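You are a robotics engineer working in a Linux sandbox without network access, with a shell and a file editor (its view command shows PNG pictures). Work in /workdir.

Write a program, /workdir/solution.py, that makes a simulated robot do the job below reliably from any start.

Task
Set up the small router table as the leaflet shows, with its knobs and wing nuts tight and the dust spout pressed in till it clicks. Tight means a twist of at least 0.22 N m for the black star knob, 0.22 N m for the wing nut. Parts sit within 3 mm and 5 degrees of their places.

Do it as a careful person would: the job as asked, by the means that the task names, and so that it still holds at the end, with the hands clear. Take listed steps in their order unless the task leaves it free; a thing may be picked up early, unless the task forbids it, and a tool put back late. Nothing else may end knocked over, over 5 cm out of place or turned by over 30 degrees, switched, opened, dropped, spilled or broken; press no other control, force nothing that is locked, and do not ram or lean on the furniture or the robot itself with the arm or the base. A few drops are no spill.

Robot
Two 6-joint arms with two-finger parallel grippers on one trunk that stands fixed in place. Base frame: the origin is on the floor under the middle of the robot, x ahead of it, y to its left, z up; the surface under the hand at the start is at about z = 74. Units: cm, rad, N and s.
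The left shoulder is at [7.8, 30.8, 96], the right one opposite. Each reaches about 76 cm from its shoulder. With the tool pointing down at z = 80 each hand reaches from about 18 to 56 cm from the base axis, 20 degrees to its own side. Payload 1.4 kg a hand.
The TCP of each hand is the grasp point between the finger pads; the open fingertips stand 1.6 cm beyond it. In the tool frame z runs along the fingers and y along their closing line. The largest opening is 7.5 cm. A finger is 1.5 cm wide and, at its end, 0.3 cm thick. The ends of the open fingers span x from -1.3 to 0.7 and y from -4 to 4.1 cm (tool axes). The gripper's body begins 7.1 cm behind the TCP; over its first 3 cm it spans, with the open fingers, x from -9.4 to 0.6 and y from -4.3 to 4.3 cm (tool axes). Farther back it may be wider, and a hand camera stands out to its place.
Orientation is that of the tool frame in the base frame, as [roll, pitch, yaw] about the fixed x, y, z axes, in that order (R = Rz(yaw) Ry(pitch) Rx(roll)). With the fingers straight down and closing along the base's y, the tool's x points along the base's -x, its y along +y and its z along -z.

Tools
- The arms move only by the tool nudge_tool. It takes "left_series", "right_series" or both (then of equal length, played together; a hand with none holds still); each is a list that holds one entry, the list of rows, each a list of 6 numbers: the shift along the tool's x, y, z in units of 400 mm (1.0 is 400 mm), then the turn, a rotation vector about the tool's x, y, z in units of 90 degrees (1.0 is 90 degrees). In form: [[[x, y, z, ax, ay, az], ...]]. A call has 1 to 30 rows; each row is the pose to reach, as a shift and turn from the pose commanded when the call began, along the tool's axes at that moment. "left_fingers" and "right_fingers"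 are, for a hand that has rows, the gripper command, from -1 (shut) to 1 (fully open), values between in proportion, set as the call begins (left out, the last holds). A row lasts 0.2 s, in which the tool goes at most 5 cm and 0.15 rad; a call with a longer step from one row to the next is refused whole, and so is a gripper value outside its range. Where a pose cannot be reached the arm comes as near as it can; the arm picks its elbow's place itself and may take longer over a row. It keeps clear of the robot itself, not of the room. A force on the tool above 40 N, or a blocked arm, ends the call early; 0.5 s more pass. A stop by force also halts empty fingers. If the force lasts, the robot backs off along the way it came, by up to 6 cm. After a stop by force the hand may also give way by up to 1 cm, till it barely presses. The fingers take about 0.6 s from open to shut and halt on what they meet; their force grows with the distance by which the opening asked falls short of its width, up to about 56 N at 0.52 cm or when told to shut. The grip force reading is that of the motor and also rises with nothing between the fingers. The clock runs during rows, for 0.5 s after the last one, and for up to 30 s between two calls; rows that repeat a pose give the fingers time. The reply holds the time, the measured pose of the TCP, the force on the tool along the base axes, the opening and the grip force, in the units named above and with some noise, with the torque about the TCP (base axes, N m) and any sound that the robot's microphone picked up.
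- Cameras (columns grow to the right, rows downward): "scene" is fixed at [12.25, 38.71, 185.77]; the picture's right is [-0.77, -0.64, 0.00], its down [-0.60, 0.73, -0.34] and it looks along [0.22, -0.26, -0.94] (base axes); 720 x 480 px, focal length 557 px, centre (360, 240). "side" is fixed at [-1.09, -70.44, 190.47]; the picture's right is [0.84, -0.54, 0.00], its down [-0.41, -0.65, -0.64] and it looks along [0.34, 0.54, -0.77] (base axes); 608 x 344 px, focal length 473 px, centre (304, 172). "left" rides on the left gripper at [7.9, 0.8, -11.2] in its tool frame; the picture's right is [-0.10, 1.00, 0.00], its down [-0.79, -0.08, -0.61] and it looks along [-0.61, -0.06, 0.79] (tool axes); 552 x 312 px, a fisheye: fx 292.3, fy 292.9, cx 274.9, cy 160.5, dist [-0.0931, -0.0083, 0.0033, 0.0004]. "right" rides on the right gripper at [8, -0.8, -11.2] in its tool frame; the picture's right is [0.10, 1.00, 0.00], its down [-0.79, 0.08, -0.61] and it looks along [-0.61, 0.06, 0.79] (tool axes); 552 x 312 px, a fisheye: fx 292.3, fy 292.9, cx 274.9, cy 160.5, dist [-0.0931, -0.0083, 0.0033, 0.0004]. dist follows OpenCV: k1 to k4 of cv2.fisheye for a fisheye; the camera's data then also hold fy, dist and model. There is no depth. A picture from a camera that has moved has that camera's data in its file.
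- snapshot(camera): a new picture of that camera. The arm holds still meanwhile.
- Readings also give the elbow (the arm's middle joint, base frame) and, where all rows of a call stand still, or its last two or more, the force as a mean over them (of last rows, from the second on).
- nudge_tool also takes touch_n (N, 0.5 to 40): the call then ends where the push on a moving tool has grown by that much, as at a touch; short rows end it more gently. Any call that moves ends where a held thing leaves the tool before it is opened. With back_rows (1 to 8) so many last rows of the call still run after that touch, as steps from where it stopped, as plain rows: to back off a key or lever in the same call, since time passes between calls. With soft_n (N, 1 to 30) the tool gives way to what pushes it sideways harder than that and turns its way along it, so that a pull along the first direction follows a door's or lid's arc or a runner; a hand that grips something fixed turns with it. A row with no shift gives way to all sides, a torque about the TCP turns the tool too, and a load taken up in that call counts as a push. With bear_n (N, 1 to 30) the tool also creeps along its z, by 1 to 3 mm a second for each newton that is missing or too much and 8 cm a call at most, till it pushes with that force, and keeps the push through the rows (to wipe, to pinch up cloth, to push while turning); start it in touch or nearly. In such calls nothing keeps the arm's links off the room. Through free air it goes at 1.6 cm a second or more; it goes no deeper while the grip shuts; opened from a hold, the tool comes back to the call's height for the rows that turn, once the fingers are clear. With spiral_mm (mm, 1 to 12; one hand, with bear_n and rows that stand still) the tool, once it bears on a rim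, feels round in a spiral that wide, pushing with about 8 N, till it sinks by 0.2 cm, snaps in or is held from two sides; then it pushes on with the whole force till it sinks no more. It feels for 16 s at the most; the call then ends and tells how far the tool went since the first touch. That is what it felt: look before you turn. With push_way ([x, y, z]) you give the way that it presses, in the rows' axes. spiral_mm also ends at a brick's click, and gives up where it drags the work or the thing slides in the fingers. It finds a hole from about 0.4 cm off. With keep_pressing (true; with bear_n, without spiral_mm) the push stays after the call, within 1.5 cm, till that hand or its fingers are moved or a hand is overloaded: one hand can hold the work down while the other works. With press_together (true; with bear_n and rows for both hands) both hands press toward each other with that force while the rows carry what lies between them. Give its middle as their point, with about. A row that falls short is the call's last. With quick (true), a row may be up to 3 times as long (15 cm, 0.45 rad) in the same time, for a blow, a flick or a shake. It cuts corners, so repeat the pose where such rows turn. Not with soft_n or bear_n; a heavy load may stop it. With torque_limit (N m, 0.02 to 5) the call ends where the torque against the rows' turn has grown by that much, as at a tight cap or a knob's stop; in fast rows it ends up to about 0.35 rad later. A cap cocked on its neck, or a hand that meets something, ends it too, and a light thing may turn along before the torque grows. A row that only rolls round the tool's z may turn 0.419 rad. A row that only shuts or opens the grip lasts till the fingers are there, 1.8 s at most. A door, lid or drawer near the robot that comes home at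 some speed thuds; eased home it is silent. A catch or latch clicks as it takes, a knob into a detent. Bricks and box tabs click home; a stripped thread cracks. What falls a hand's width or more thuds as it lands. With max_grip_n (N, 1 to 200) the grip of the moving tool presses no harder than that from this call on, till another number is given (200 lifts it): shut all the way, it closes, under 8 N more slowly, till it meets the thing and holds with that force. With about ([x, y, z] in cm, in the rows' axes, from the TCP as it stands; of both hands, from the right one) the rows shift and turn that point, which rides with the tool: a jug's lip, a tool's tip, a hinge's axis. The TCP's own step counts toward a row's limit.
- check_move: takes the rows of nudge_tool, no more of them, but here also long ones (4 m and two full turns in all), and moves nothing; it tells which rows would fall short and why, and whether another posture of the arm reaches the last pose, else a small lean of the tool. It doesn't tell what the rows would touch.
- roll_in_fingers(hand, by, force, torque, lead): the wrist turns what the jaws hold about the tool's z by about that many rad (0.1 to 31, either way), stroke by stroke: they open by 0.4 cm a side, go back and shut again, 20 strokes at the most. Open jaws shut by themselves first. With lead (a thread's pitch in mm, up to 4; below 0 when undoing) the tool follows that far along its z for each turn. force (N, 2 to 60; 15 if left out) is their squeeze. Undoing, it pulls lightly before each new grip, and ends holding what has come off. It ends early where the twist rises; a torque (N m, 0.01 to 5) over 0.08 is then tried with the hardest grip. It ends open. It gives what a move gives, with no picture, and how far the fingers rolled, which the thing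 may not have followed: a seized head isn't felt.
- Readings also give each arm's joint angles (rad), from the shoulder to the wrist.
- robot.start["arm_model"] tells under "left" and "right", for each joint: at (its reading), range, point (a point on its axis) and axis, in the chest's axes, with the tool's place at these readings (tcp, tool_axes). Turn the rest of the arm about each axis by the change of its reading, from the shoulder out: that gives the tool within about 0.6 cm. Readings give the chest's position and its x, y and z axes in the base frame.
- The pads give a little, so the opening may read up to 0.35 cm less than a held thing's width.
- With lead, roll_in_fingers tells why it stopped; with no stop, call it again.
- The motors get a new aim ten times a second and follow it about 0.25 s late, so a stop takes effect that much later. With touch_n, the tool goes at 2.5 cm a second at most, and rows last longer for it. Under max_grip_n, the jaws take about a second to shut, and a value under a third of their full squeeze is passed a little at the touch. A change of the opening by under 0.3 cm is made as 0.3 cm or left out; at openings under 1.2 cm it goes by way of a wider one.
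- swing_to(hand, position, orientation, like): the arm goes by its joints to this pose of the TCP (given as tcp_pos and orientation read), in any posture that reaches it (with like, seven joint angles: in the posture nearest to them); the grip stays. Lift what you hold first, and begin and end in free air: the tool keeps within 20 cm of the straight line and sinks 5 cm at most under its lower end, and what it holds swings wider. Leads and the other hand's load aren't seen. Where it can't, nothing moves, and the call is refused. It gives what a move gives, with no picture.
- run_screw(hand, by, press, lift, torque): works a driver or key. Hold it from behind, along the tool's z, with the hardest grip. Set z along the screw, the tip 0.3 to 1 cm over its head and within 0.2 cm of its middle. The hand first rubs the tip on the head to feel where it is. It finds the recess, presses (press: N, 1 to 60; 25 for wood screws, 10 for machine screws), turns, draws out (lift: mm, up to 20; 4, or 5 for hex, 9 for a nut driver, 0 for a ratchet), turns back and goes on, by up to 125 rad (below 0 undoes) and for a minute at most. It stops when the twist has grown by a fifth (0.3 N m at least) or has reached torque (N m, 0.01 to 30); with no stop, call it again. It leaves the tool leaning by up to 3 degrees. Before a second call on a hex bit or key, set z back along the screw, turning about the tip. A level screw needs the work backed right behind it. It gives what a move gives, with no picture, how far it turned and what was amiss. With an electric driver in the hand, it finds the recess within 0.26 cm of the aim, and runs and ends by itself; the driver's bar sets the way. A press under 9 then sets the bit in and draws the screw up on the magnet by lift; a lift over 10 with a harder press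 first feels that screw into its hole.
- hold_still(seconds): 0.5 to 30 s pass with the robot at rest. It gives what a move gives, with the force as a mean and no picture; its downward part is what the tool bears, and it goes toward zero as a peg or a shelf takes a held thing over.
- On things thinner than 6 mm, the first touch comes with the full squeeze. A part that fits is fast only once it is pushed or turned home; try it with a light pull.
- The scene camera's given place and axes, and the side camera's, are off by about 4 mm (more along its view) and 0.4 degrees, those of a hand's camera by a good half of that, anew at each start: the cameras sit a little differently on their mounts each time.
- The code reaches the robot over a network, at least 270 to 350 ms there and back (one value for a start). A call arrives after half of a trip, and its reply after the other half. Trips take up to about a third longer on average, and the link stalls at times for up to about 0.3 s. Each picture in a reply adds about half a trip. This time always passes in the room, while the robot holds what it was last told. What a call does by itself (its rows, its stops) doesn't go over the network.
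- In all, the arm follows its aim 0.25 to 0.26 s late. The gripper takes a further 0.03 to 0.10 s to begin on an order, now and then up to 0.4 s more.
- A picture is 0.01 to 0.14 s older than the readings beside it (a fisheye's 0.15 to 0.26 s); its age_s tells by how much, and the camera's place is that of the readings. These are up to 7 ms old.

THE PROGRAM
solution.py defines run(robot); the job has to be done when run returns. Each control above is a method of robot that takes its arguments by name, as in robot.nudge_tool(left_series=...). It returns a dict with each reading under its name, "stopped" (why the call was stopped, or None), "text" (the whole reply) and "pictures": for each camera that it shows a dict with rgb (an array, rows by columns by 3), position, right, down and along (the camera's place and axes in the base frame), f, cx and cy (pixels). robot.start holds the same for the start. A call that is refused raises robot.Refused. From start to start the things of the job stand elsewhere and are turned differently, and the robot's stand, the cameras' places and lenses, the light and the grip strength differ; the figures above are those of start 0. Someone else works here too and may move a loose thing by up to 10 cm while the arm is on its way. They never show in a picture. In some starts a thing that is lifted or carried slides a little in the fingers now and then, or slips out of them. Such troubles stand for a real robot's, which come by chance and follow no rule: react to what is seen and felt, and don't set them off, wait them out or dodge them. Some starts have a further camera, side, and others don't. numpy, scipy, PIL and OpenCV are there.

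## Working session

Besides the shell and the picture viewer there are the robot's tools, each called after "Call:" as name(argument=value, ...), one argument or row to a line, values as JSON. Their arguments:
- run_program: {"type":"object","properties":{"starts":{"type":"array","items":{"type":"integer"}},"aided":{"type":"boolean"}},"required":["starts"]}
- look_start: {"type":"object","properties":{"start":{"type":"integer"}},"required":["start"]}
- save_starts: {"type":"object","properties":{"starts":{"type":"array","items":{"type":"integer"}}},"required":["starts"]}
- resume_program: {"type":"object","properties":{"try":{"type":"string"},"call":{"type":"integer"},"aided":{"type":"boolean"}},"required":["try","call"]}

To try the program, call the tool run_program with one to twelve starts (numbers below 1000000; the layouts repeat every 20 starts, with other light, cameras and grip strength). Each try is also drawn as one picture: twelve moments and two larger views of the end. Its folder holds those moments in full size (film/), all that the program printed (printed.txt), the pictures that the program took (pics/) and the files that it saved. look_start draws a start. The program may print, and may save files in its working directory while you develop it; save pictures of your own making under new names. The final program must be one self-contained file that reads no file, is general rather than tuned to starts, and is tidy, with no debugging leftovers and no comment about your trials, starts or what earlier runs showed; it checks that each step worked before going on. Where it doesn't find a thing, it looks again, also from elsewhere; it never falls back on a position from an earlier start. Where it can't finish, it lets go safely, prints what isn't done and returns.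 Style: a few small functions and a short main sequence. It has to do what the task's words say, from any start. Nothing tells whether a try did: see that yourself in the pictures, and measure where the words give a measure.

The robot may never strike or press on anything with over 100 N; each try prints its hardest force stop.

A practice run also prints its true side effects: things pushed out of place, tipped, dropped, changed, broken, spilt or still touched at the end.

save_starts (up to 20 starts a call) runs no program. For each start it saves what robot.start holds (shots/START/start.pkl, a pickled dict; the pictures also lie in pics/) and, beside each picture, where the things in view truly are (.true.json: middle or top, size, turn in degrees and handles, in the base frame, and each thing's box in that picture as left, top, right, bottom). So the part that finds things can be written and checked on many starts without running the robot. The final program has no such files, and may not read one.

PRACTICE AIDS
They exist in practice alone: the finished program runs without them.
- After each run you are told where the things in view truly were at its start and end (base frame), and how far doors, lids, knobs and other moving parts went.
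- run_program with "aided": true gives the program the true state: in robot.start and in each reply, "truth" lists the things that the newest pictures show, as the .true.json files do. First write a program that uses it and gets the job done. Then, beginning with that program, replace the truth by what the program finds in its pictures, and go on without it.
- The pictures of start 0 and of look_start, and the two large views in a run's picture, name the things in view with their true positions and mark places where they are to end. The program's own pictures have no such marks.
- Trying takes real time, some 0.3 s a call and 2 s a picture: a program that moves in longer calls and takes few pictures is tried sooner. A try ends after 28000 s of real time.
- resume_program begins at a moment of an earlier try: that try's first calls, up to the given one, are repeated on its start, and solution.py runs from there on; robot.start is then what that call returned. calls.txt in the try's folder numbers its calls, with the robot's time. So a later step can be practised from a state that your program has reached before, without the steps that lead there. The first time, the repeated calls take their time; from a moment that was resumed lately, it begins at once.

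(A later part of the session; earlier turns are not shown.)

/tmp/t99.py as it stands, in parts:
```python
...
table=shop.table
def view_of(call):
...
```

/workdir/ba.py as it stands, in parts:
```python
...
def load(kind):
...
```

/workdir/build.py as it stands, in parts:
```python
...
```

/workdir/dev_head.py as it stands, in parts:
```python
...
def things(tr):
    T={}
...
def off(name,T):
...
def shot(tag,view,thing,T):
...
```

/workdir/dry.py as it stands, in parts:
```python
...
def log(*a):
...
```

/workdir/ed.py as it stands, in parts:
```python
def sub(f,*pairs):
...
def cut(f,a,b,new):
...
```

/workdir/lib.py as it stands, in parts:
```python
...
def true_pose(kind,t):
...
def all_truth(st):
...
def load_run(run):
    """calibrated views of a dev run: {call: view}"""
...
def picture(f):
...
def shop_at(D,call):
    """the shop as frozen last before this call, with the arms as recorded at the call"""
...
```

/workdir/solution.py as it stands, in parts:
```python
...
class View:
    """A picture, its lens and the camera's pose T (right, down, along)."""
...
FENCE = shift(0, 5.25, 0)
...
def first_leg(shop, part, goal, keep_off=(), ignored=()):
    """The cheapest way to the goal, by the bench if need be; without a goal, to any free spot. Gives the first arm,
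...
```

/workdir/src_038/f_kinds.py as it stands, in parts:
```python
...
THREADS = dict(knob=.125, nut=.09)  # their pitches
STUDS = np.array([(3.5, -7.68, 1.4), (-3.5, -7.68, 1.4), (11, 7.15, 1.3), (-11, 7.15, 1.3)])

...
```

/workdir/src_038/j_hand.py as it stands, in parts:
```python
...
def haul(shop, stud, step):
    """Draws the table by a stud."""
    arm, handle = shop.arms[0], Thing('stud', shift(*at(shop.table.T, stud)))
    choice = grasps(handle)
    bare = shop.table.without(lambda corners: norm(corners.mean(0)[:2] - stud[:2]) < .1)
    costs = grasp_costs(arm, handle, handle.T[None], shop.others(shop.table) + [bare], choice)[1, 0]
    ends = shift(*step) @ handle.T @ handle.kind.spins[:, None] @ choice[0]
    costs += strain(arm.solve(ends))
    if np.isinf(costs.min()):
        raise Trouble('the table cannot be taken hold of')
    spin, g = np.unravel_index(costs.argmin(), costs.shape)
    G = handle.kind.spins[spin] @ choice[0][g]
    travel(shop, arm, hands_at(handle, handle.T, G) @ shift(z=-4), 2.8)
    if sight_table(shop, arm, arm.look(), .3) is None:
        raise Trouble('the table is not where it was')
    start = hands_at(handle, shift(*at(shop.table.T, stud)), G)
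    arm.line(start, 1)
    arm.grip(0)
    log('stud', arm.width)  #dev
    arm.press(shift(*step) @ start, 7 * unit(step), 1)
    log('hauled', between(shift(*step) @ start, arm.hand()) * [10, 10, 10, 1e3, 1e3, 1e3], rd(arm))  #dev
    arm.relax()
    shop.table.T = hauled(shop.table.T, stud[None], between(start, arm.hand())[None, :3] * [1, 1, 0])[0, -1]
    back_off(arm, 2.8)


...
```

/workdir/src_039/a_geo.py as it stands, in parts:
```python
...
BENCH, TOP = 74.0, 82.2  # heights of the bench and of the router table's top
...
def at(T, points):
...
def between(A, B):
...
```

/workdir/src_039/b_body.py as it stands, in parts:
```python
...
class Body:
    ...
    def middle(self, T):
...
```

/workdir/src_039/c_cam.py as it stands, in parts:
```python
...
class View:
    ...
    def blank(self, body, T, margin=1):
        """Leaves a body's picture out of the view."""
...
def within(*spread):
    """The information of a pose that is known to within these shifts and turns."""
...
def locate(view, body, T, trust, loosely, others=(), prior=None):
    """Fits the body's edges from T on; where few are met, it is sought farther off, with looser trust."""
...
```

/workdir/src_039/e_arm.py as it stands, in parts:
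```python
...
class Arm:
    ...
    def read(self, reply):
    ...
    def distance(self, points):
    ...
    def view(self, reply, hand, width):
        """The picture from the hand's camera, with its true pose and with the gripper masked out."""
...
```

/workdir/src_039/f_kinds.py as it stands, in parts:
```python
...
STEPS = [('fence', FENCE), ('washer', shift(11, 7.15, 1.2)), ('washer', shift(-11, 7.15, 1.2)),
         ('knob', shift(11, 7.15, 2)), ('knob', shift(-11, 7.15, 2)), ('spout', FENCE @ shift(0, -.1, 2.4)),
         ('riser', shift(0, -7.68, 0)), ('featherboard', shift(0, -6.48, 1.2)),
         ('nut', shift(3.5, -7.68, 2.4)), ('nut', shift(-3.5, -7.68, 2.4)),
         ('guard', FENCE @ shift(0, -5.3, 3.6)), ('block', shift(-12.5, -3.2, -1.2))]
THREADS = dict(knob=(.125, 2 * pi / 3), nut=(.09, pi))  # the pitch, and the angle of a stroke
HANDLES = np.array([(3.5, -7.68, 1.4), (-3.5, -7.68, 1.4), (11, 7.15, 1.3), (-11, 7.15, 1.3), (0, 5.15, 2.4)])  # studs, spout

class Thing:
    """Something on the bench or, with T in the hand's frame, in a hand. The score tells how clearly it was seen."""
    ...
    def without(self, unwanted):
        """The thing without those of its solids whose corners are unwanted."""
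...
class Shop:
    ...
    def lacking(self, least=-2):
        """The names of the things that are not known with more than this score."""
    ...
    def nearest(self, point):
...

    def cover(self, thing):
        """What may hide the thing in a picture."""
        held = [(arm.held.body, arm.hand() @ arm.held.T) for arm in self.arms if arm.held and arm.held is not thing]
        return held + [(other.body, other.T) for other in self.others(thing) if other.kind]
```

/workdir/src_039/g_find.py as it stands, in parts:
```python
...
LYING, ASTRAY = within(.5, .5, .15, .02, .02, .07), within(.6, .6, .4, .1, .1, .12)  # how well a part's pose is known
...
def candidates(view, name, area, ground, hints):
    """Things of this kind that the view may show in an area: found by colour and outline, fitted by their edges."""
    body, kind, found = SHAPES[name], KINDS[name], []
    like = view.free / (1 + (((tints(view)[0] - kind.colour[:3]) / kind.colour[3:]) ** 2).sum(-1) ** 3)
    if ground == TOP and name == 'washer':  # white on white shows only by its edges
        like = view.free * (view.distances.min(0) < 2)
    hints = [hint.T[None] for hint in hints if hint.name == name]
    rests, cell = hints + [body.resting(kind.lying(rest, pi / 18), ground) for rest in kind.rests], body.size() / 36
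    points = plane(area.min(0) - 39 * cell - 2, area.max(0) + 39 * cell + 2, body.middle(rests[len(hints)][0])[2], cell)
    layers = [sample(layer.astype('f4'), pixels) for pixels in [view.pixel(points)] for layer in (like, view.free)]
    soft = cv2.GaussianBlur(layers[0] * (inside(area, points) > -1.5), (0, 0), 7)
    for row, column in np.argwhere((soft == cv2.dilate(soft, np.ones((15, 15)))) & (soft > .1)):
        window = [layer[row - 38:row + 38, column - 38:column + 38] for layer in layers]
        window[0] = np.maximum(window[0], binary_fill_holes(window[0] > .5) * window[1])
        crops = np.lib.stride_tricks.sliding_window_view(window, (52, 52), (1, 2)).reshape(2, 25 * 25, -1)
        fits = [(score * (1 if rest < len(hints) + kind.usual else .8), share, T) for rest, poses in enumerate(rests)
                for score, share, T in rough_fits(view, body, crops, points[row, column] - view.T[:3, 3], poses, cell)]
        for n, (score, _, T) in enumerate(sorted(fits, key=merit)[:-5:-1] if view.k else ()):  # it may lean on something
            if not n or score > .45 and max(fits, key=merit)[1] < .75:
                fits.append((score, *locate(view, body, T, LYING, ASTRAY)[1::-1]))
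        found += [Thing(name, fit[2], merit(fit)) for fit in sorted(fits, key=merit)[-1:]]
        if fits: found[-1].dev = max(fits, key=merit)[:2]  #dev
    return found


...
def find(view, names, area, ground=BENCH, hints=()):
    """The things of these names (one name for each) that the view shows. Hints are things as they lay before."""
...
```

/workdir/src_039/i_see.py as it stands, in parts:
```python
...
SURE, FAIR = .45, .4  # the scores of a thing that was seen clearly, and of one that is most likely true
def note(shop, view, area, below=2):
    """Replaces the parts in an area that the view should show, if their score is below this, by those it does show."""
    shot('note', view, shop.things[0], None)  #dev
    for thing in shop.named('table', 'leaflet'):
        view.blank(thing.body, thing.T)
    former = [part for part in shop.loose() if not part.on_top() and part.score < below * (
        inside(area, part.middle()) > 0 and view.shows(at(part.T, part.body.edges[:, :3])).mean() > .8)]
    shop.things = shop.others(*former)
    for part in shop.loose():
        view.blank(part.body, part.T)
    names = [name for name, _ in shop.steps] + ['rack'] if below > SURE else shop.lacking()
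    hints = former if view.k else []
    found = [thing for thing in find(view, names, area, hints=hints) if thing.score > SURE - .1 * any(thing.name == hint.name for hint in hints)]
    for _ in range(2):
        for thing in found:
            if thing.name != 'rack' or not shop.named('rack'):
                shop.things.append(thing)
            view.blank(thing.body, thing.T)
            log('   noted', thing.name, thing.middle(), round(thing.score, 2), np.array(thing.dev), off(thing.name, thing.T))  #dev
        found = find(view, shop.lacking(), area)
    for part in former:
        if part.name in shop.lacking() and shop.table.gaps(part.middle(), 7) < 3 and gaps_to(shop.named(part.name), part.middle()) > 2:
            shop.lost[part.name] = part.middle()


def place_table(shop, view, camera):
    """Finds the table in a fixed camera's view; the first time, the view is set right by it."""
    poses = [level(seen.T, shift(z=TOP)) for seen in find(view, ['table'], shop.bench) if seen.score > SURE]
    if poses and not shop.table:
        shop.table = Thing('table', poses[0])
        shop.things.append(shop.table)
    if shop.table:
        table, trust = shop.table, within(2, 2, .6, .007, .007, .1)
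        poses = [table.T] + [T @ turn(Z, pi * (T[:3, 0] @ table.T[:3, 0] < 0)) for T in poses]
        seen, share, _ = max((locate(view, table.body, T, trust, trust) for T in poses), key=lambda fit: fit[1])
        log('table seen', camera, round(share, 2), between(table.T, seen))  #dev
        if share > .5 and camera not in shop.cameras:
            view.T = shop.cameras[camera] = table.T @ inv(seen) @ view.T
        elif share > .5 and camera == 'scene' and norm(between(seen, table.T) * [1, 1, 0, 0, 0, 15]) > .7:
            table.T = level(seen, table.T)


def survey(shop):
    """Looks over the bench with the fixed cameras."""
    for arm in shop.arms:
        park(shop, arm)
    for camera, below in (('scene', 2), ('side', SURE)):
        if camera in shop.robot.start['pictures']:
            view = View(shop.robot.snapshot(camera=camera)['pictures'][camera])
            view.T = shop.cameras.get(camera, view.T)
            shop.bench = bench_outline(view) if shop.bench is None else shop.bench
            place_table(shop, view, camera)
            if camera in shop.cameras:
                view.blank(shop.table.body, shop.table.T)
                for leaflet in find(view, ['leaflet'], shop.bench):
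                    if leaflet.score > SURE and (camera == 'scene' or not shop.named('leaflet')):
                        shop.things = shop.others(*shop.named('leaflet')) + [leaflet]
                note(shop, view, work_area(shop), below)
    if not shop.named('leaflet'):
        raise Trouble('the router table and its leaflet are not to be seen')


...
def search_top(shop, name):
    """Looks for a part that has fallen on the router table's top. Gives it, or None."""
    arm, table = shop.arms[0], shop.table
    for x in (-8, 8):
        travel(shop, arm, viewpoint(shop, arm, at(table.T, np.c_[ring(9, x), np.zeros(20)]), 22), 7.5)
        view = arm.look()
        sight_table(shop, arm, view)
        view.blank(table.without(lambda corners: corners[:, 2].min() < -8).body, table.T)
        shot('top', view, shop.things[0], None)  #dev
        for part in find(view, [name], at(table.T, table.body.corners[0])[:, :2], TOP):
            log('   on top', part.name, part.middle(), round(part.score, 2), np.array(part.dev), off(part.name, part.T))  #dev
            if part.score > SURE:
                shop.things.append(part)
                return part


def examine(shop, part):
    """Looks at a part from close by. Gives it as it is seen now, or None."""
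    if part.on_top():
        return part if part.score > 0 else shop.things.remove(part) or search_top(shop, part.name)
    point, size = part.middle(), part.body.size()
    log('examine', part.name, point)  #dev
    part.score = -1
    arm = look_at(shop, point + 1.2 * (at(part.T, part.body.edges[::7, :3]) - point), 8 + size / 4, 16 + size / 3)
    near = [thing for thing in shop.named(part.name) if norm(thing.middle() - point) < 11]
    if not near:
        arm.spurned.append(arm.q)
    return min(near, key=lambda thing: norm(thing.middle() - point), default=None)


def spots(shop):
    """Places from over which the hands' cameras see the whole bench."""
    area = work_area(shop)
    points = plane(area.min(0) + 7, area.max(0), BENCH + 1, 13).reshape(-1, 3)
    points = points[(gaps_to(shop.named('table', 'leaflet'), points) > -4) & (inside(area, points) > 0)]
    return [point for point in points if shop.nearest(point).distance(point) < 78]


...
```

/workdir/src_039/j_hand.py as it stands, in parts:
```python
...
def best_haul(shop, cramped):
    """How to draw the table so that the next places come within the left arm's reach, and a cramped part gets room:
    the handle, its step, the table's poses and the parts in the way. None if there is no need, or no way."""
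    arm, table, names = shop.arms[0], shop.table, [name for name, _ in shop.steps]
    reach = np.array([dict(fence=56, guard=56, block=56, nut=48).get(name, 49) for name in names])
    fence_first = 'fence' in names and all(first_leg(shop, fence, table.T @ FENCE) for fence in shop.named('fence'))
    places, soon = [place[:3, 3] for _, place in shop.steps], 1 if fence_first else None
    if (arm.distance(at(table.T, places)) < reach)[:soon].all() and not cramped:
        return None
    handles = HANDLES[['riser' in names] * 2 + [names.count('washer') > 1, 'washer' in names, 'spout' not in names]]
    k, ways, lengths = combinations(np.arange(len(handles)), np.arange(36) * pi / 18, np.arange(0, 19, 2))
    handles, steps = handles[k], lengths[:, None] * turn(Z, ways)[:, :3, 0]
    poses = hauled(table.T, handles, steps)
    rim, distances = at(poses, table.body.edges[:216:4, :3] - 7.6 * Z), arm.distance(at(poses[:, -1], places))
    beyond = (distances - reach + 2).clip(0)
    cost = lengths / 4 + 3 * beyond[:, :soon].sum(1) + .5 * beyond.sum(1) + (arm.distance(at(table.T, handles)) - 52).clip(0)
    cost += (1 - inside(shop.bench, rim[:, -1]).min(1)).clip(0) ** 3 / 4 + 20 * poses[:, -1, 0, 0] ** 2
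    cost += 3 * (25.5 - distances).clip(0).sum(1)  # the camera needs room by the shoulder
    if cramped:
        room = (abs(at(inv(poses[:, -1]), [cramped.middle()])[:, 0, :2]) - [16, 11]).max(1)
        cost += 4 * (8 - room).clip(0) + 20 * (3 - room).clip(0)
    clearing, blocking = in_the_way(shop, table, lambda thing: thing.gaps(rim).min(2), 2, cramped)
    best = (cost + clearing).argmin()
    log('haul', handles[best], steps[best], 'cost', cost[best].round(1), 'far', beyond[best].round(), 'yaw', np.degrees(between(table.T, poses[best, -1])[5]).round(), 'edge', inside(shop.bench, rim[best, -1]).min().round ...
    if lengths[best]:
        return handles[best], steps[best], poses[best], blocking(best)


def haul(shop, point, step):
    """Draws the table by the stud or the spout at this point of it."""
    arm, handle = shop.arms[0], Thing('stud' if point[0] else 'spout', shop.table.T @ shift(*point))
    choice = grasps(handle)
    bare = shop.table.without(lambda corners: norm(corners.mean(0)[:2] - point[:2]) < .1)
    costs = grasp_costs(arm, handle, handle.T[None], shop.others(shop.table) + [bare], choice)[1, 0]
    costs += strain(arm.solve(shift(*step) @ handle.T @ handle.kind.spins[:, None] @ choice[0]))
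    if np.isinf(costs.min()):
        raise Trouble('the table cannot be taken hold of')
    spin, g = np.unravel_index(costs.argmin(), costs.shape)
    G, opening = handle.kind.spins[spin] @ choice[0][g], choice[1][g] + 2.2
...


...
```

View /workdir/view/sv.png

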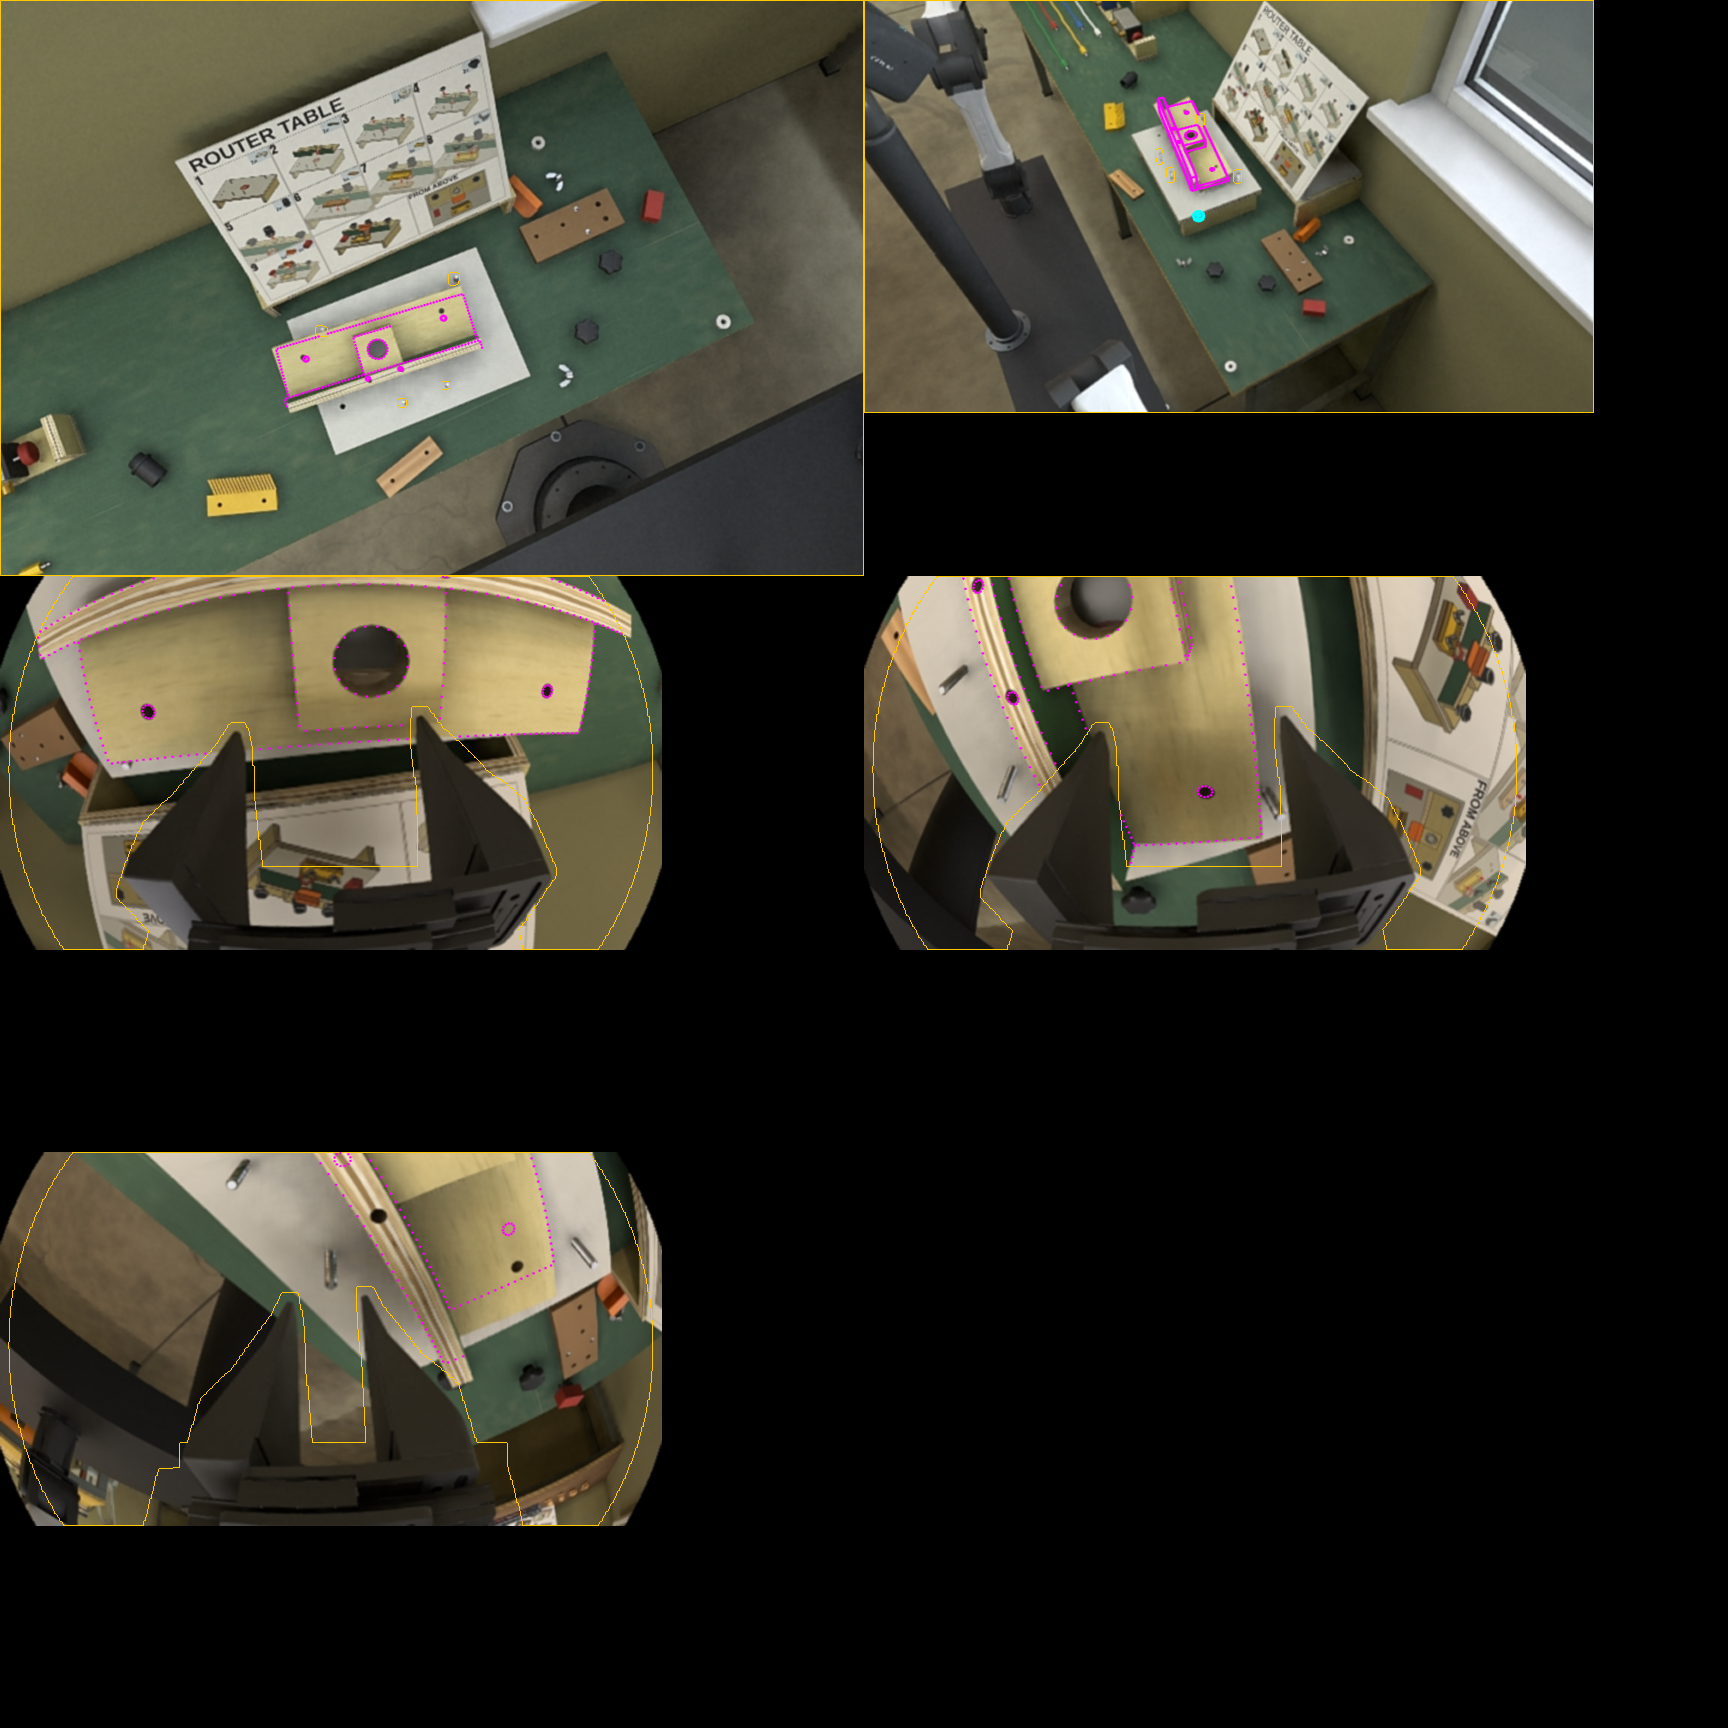

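```bash
cd /workdir; cat >> /tmp/t99.py <<'E'
print('wide')
for name,W in (('A/4',ASTRAY/4),('tilt',within(.8,.8,.8,.2,.2,.1)),('A/9',ASTRAY/9)):
  for call in (69,70,73,82,104):
    v=view_of(call)
    for T in (T0,T1):
        s=locate(v,fence.body,T,within(.35, .35, .15, .015, .015, .06),W,[(table.body,table.T)] if v.k else []); print(name,call,round(s[1],2),between(true,s[0])*[10,10,10,57,57,57])
E
python3 /tmp/t99.py 2>&1 | sed -n '/wide/,$p'; cat > /tmp/tn.py <<'E'
exec(open('lib.py').read())
for st in range(20):
    t=true_pose('table',all_truth(st)['table'][0]); d=norm(at(t,[p[:3,3] for _,p in STEPS])[:,:2]-[7.8,30.8],axis=1); print(st,d.round(0))
E
python3 /tmp/tn.py
```

```text
wide
A/4 69 0.94 [-28.42  40.9    5.97  -0.53 -16.71  -3.11]
A/4 69 0.95 [-28.49  40.88   6.49  -0.52 -16.72  -3.09]
A/4 70 0.92 [-26.61  47.54   5.49  -1.   -16.23  -2.79]
A/4 70 0.92 [-26.61  47.37   5.72  -1.   -16.39  -2.8 ]
A/4 73 0.88 [-29.77  37.69  12.37  -1.49 -16.53  -3.22]
A/4 73 0.88 [-29.76  37.69  12.35  -1.49 -16.55  -3.22]
A/4 82 0.85 [-29.04  40.1   13.08  -1.38 -16.85  -3.04]
A/4 82 0.83 [-28.99  40.15  13.19  -1.37 -16.92  -3.05]
A/4 104 0.77 [-42.58  14.72   0.02  -0.37  -0.24  -5.03]
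A/4 104 0.78 [-42.56  14.72   0.04  -0.36  -0.25  -5.06]
tilt 69 0.96 [-28.62  40.82   6.6   -0.68 -16.49  -3.1 ]
tilt 69 0.95 [-28.58  40.86   6.86  -0.52 -16.65  -3.1 ]
tilt 70 0.92 [-27.78  45.21   7.92  -1.12 -15.95  -2.82]
tilt 70 0.93 [-27.63  45.32   7.88  -1.13 -16.17  -2.81]
tilt 73 0.88 [-29.77  37.71  12.35  -1.49 -16.53  -3.22]
tilt 73 0.88 [-29.76  37.7   12.36  -1.49 -16.54  -3.22]
tilt 82 0.83 [-29.04  40.1   13.09  -1.38 -16.88  -3.04]
tilt 82 0.83 [-29.01  40.13  13.14  -1.38 -16.9   -3.04]
tilt 104 0.71 [-42.6   15.39   1.09  -0.09   0.18  -5.16]
tilt 104 0.73 [-42.6   15.28   0.9   -0.15   0.1   -5.13]
A/9 69 0.93 [-28.67  40.74   8.45  -0.74 -16.83  -3.09]
A/9 69 0.93 [-28.7   40.72   8.79  -0.73 -16.88  -3.08]
A/9 70 0.92 [-26.58  47.1    6.06  -1.04 -16.63  -2.82]
A/9 70 0.92 [-26.62  46.91   6.28  -1.05 -16.71  -2.82]
A/9 73 0.88 [-29.77  37.69  12.38  -1.49 -16.54  -3.22]
A/9 73 0.88 [-29.75  37.69  12.37  -1.49 -16.55  -3.22]
A/9 82 0.83 [-28.93  40.18  13.3   -1.36 -17.01  -3.05]
A/9 82 0.82 [-28.93  40.18  13.31  -1.35 -17.    -3.06]
A/9 104 0.78 [-42.55  14.57  -0.19  -0.41  -0.35  -5.03]
A/9 104 0.8 [-42.58  14.52  -0.27  -0.43  -0.36  -5.01]
0 [47. 55. 46. 55. 46. 47. 36. 37. 38. 34. 43. 35.]
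1 [38. 44. 38. 44. 38. 38. 26. 27. 28. 25. 33. 28.]
2 [36. 43. 35. 43. 35. 36. 24. 25. 26. 22. 31. 25.]
3 [48. 55. 47. 55. 47. 48. 36. 37. 38. 35. 43. 37.]
4 [51. 57. 51. 57. 51. 51. 39. 40. 40. 38. 46. 41.]
5 [47. 54. 47. 54. 47. 47. 35. 36. 37. 34. 42. 36.]
6 [41. 36. 45. 36. 45. 41. 53. 52. 52. 54. 45. 54.]
7 [48. 53. 49. 53. 49. 48. 35. 36. 36. 34. 43. 39.]
8 [46. 52. 46. 52. 46. 46. 34. 35. 35. 33. 41. 36.]
9 [44. 49. 45. 49. 45. 44. 31. 32. 32. 30. 39. 35.]
10 [47. 52. 48. 52. 48. 47. 34. 36. 35. 34. 42. 38.]
11 [42. 46. 45. 46. 45. 42. 29. 31. 30. 29. 37. 35.]
12 [40. 45. 41. 45. 41. 40. 27. 28. 28. 26. 35. 31.]
13 [53. 56. 56. 56. 56. 53. 40. 41. 40. 40. 47. 46.]
14 [46. 51. 48. 51. 48. 46. 34. 35. 35. 33. 41. 37.]
15 [44. 51. 44. 51. 44. 44. 32. 33. 34. 31. 39. 33.]
16 [44. 49. 45. 49. 45. 44. 31. 32. 32. 30. 39. 35.]
17 [54. 60. 54. 60. 54. 54. 42. 43. 44. 41. 49. 43.]
18 [37. 43. 38. 43. 38. 37. 25. 26. 26. 24. 32. 28.]
19 [47. 51. 50. 51. 50. 47. 35. 36. 35. 34. 42. 40.]
```

```bash
cd /workdir; cat > /tmp/e.py <<'E'
from ed import *
sub('g_find', "[:-5:-1] if view.k else ()):", "[:-5:-1] if view.k or ground == TOP else ()):",
 "*locate(view, body, T, LYING, ASTRAY)[1::-1]))", "*locate(view, body, T, LYING, ASTRAY / (4 if ground == TOP else 1))[1::-1]))")
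sub('i_see', "        found = find(view, shop.lacking(), area)\n", "        found = [thing for thing in find(view, shop.lacking(), area) if shop.in_reach(thing.middle())]\n",
'''def place_table(''', '''def note_top(shop, view, name):
    """Adds a part of this kind that the view shows lying on the router table's top. Gives it, or None."""
    table = shop.table
    view.blank(table.without(lambda corners: corners[:, 2].min() < -8).body, table.T)
    shot('top', view, shop.things[0], None)  #dev
    for part in find(view, [name], at(table.T, table.body.corners[0])[:, :2], TOP):
        log('   on top', part.name, part.middle(), round(part.score, 2), np.array(part.dev), off(part.name, part.T))  #dev
        if part.score > SURE:
            shop.things.append(part)
            return part


def place_table(''',
'''            if camera in shop.cameras:
''','''            if camera in shop.cameras:
                if 'fence' in shop.lacking():
                    note_top(shop, view, 'fence')
''',
"if shop.nearest(point).distance(point) < 78]", "if shop.in_reach(point)]")
cut('i_see', "        view.blank(table.without(lambda corners: corners[:, 2].min() < -8).body, table.T)\n        shot('top', view, shop.things[0], None)  #dev\n        for part", "\n\ndef examine", '''        part = note_top(shop, view, name)
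        if part:
            return part
''')
sub('f_kinds', '''    def cover(self, thing):''', '''    def in_reach(self, point):
        return self.nearest(point).distance(point) < 78

    def cover(self, thing):''',
 "(11, 7.15, 1.3), (-11, 7.15, 1.3), (0, 5.15, 2.4)])  # studs, spout", "(11, 7.15, 1.3), (-11, 7.15, 1.3)])", "HANDLES = ", "STUDS = ")
sub('j_hand', '''    if (arm.distance(at(table.T, places)) < reach)[:soon].all() and not cramped:
        return None
    handles = HANDLES[['riser' in names] * 2 + [names.count('washer') > 1, 'washer' in names, 'spout' not in names]]
''', '''    handles, last = STUDS[['riser' in names] * 2 + [names.count('washer') > 1, 'washer' in names]], names[0] == 'riser'
    distances = arm.distance(at(table.T, places))
    if not len(handles) or ((distances < reach) & (distances > 24 * last))[:soon].all() and not cramped:
        return None
''', "    cost += 3 * (25.5 - distances).clip(0).sum(1)  #", "    cost += (.3 if cramped and not last else 3) * (25.5 - distances).clip(0).sum(1)  #",
 "by the stud or the spout at this point", "by the stud at this point", "Thing('stud' if point[0] else 'spout', ", "Thing('stud', ",
 "the handle, its step, the table's poses", "the stud to hold, its step, the table's poses")
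E
PYTHONPATH=. python3 /tmp/e.py; sed -n '/^def search_top/,/^def examine/p' src/i_see.py; (V=1 python3 dry.py 2 | cut -c1-170 | grep -v NONE | head -70) & (python3 dry.py 18 1 | cut -c1-400); wait
```

```text
def search_top(shop, name):
    """Looks for a part that has fallen on the router table's top. Gives it, or None."""
    arm, table = shop.arms[0], shop.table
    for x in (-8, 8):
        travel(shop, arm, viewpoint(shop, arm, at(table.T, np.c_[ring(9, x), np.zeros(20)]), 22), 7.5)
        view = arm.look()
        sight_table(shop, arm, view)
        part = note_top(shop, view, name)
        if part:
            return part


def examine(shop, part):
   plan fence [37.6 41.8] 38 cost 1.5 left first 0.0 to goal 0.0 lean 10.0 10.0
   plan fence [37.6 41.8] 38 cost 1.5 left first 0.0 to goal 0.0 lean 10.0 10.0
   plan washer [22.3 -4.4] 16 cost 7.6 left first 2.3 to [40.5 39. ] 0.5 lean 31.0 31.0
   plan block [29.1 -7.9] 481 cost 1.7 right first 0.1 to [33. -6.] 0.1 lean 15.0 15.0
   plan washer [22.3 -4.4] 16 cost 8.8 right first 2.0 to [ 38.  -23.5] 0.5 lean 31.0 31.0
   plan washer [ 38.  -23.5] 16 cost 4.8 right first 0.0 to [25.5 -8.5] 0.0 lean 10.0 10.0
   plan washer [25.5 -8.5] 16 cost 3.3 left first 0.0 to goal 1.8 lean 10.0 10.0
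   plan washer [51.4 10.4] 16 cost 3.6 left first 0.3 to [28. -1.] 0.3 lean 21.0 21.0
   haul [ 3.5  -7.68  1.4 ] [-3.46 -2.    0.  ] cost 4.2 far [0. 0. 0. 0. 0. 0. 0. 0. 0. 0.] yaw 1.0 edge -0.1 []
   haul [ 3.5  -7.68  1.4 ] [0. 0. 0.] cost 3.2 far [0. 0. 0. 0. 0. 0. 0. 0. 0. 0.] yaw 0.0 edge -0.1 []
   plan washer [51.4 10.4] 16 cost 6.6 left first 1.7 to goal 3.3 lean 10.0 10.0
   plan knob [ 37.  -11.2] 44 cost 1.6 left first 0.0 to goal 0.1 lean 15.0 15.0
   plan knob [ 32.  -19.6] 44 cost 3.0 right first 0.0 to [ 30.5 -13.5] 0.0 lean 10.0 10.0
   plan knob [ 30.5 -13.5] 44 cost 1.5 left first 0.0 to goal 0.0 lean 10.0 10.0
   plan spout [61.8 56.2] 220 cost 7.0 left first 0.9 to [48.99 34.11] 0.2 lean 40.0 38.0
   plan spout [48.  36.5] 220 cost 4.4 left first 0.7 to [48.  36.5] 0.7 lean 38.0 57.0
   plan spout [48.  36.5] 220 cost 1.5 left first 0.0 to goal 0.0 lean 10.0 10.0
   haul [ 3.5  -7.68  1.4 ] [7.52 2.74 0.  ] cost 2.0 far [0. 0. 0. 0. 0. 0.] yaw 1.0 edge 7.6 []
   plan riser [37.4 71.4] 72 cost 3.5 left first 0.2 to goal 1.9 lean 15.0 15.0
   plan featherboard [48.4 62. ] 143 cost 3.7 left first 0.0 to [38.  46.5] 0.0 lean 21.0 21.0
   plan featherboard [38.  46.5] 143 cost 2.1 left first 0.0 to goal 0.6 lean 10.0 10.0
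   plan nut [ 25.6  -18.31] 432 cost 5.5 right first 0.0 to [ 40.92 -27.  ] 0.0 lean 8.0 8.0
   plan nut [ 40.5 -26. ] 432 cost 4.0 right first 0.6 to [ 30.58 -13.7 ] 0.4 lean 33.0 45.0
   plan nut [ 30.5 -13.5] 432 cost 1.6 left first 0.0 to goal 0.0 lean 22.0 10.0
   plan nut [ 51.41 -29.49] 432 cost 5.1 right first 1.4 to [ 30.58 -13.7 ] 0.6 lean 44.0 35.0
   plan nut [ 30.5 -13.5] 432 cost 1.6 left first 0.0 to goal 0.0 lean 22.0 10.0
   plan guard [ 53.3 -17.9] 181 cost 4.9 right first 0.1 to [ 35.5  -14.15] 0.5 lean 12.0 23.0
   plan guard [ 35.5 -13.5] 181 cost 2.8 left first 0.8 to goal 0.5 lean 23.0 10.0
   plan block [33. -6.] 523 cost 2.3 left first 0.0 to goal 0.8 lean 15.0 15.0
2 fencl2 fencl2 wash! washl8 blocr2 washr9 washr5 washl3 wash! wash! wash! wash! washl4 HAUL[-3. -2.]y1e-0 HAUL[0. 0.]y0e-0 washl7 knobl2 knobr3 knobl2 spoul7 spoul4 spou
18 fencl2 fencl2 wash! wash! wash! wash! washl4 HAUL[3. 3.]y-1e11 HAUL[0. 0.]y0e11 washl6 washl3 washl4 knobl4 knobl2 knobl2 spoul6 spoul4 spoul2 risel3 featl5 featl2 nutr6 nutr4 nutl2 nutr6 nutr4 nutl2 guarr5 guarl3 blocr4 blocl2 22s
1 fencl2 fencl2 washl3 washl11 washl3 knobr3 knobl2 knobr3 knobl2 spoul11 spour4 spoul2 risel3 featl2 nutr6 nutr4 nutl2 nutr7 nutr4 nutl2 guarl4 blocl2 13s
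```

```bash
cd /workdir; cat > /tmp/t.py <<'E'
exec(open('lib.py').read())
import time
def shot(*a): pass
def off(*a): return None
D,files=load_run('039_start99')
shop=shop_at(D,66)
for a in shop.arms: a.held=None
v=View(picture(files[69])); v.T=[s for s in D['shots'] if s['call']==69][0]['cam']; t0=time.time()
p=note_top(shop,v,'fence'); print(between(shop.table.T@FENCE,p.T)*[10,10,10,57,57,57],time.time()-t0)
print(first_leg(shop,p,shop.table.T@FENCE)[2:])
for st in (0,5,11,13):
    S=pickle.load(open(f'shots/{st}/start.pkl','rb')); shop.table.T=true_pose('table',all_truth(st)['table'][0]); print(st,note_top(shop,View(S['pictures']['scene']),'fence'))
E
python3 /tmp/t.py 2>&1 | tail -20; cat main.py; cp -r src src_040; python3 build.py main.py; python3 -c "import ast;ast.parse(open('solution.py').read())"
```

```text
   on top fence [51.59 30.52 85.09] 0.75 [0.78 0.95] None
[-28.45  40.89   5.95  -0.56 -16.66  -3.1 ] 0.23976707458496094
plan fence [51.59 30.52] 20 cost 2.0 left first 0.2 to goal 0.3 lean 32.0 15.0
(np.float64(6.0), array([[-0.05,  1.  ,  0.  , 55.12],
       [-1.  , -0.05,  0.  , 26.39],
       [ 0.  ,  0.  ,  1.  , 82.2 ],
       [ 0.  ,  0.  ,  0.  ,  1.  ]]), np.True_)
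0 None
5 None
11 None
13 None
def work(robot):
    if BLOB is None: return final_run(robot)
    shop,extra=resume(robot)
    try:
        while shop.steps:
            freeze(shop, len(STEPS) - len(shop.steps))
            persist(shop, fit)
            shop.steps.pop(0)
    except Trouble as trouble: log('GAVE UP',trouble)
    for arm in shop.arms: park(shop,arm)
```

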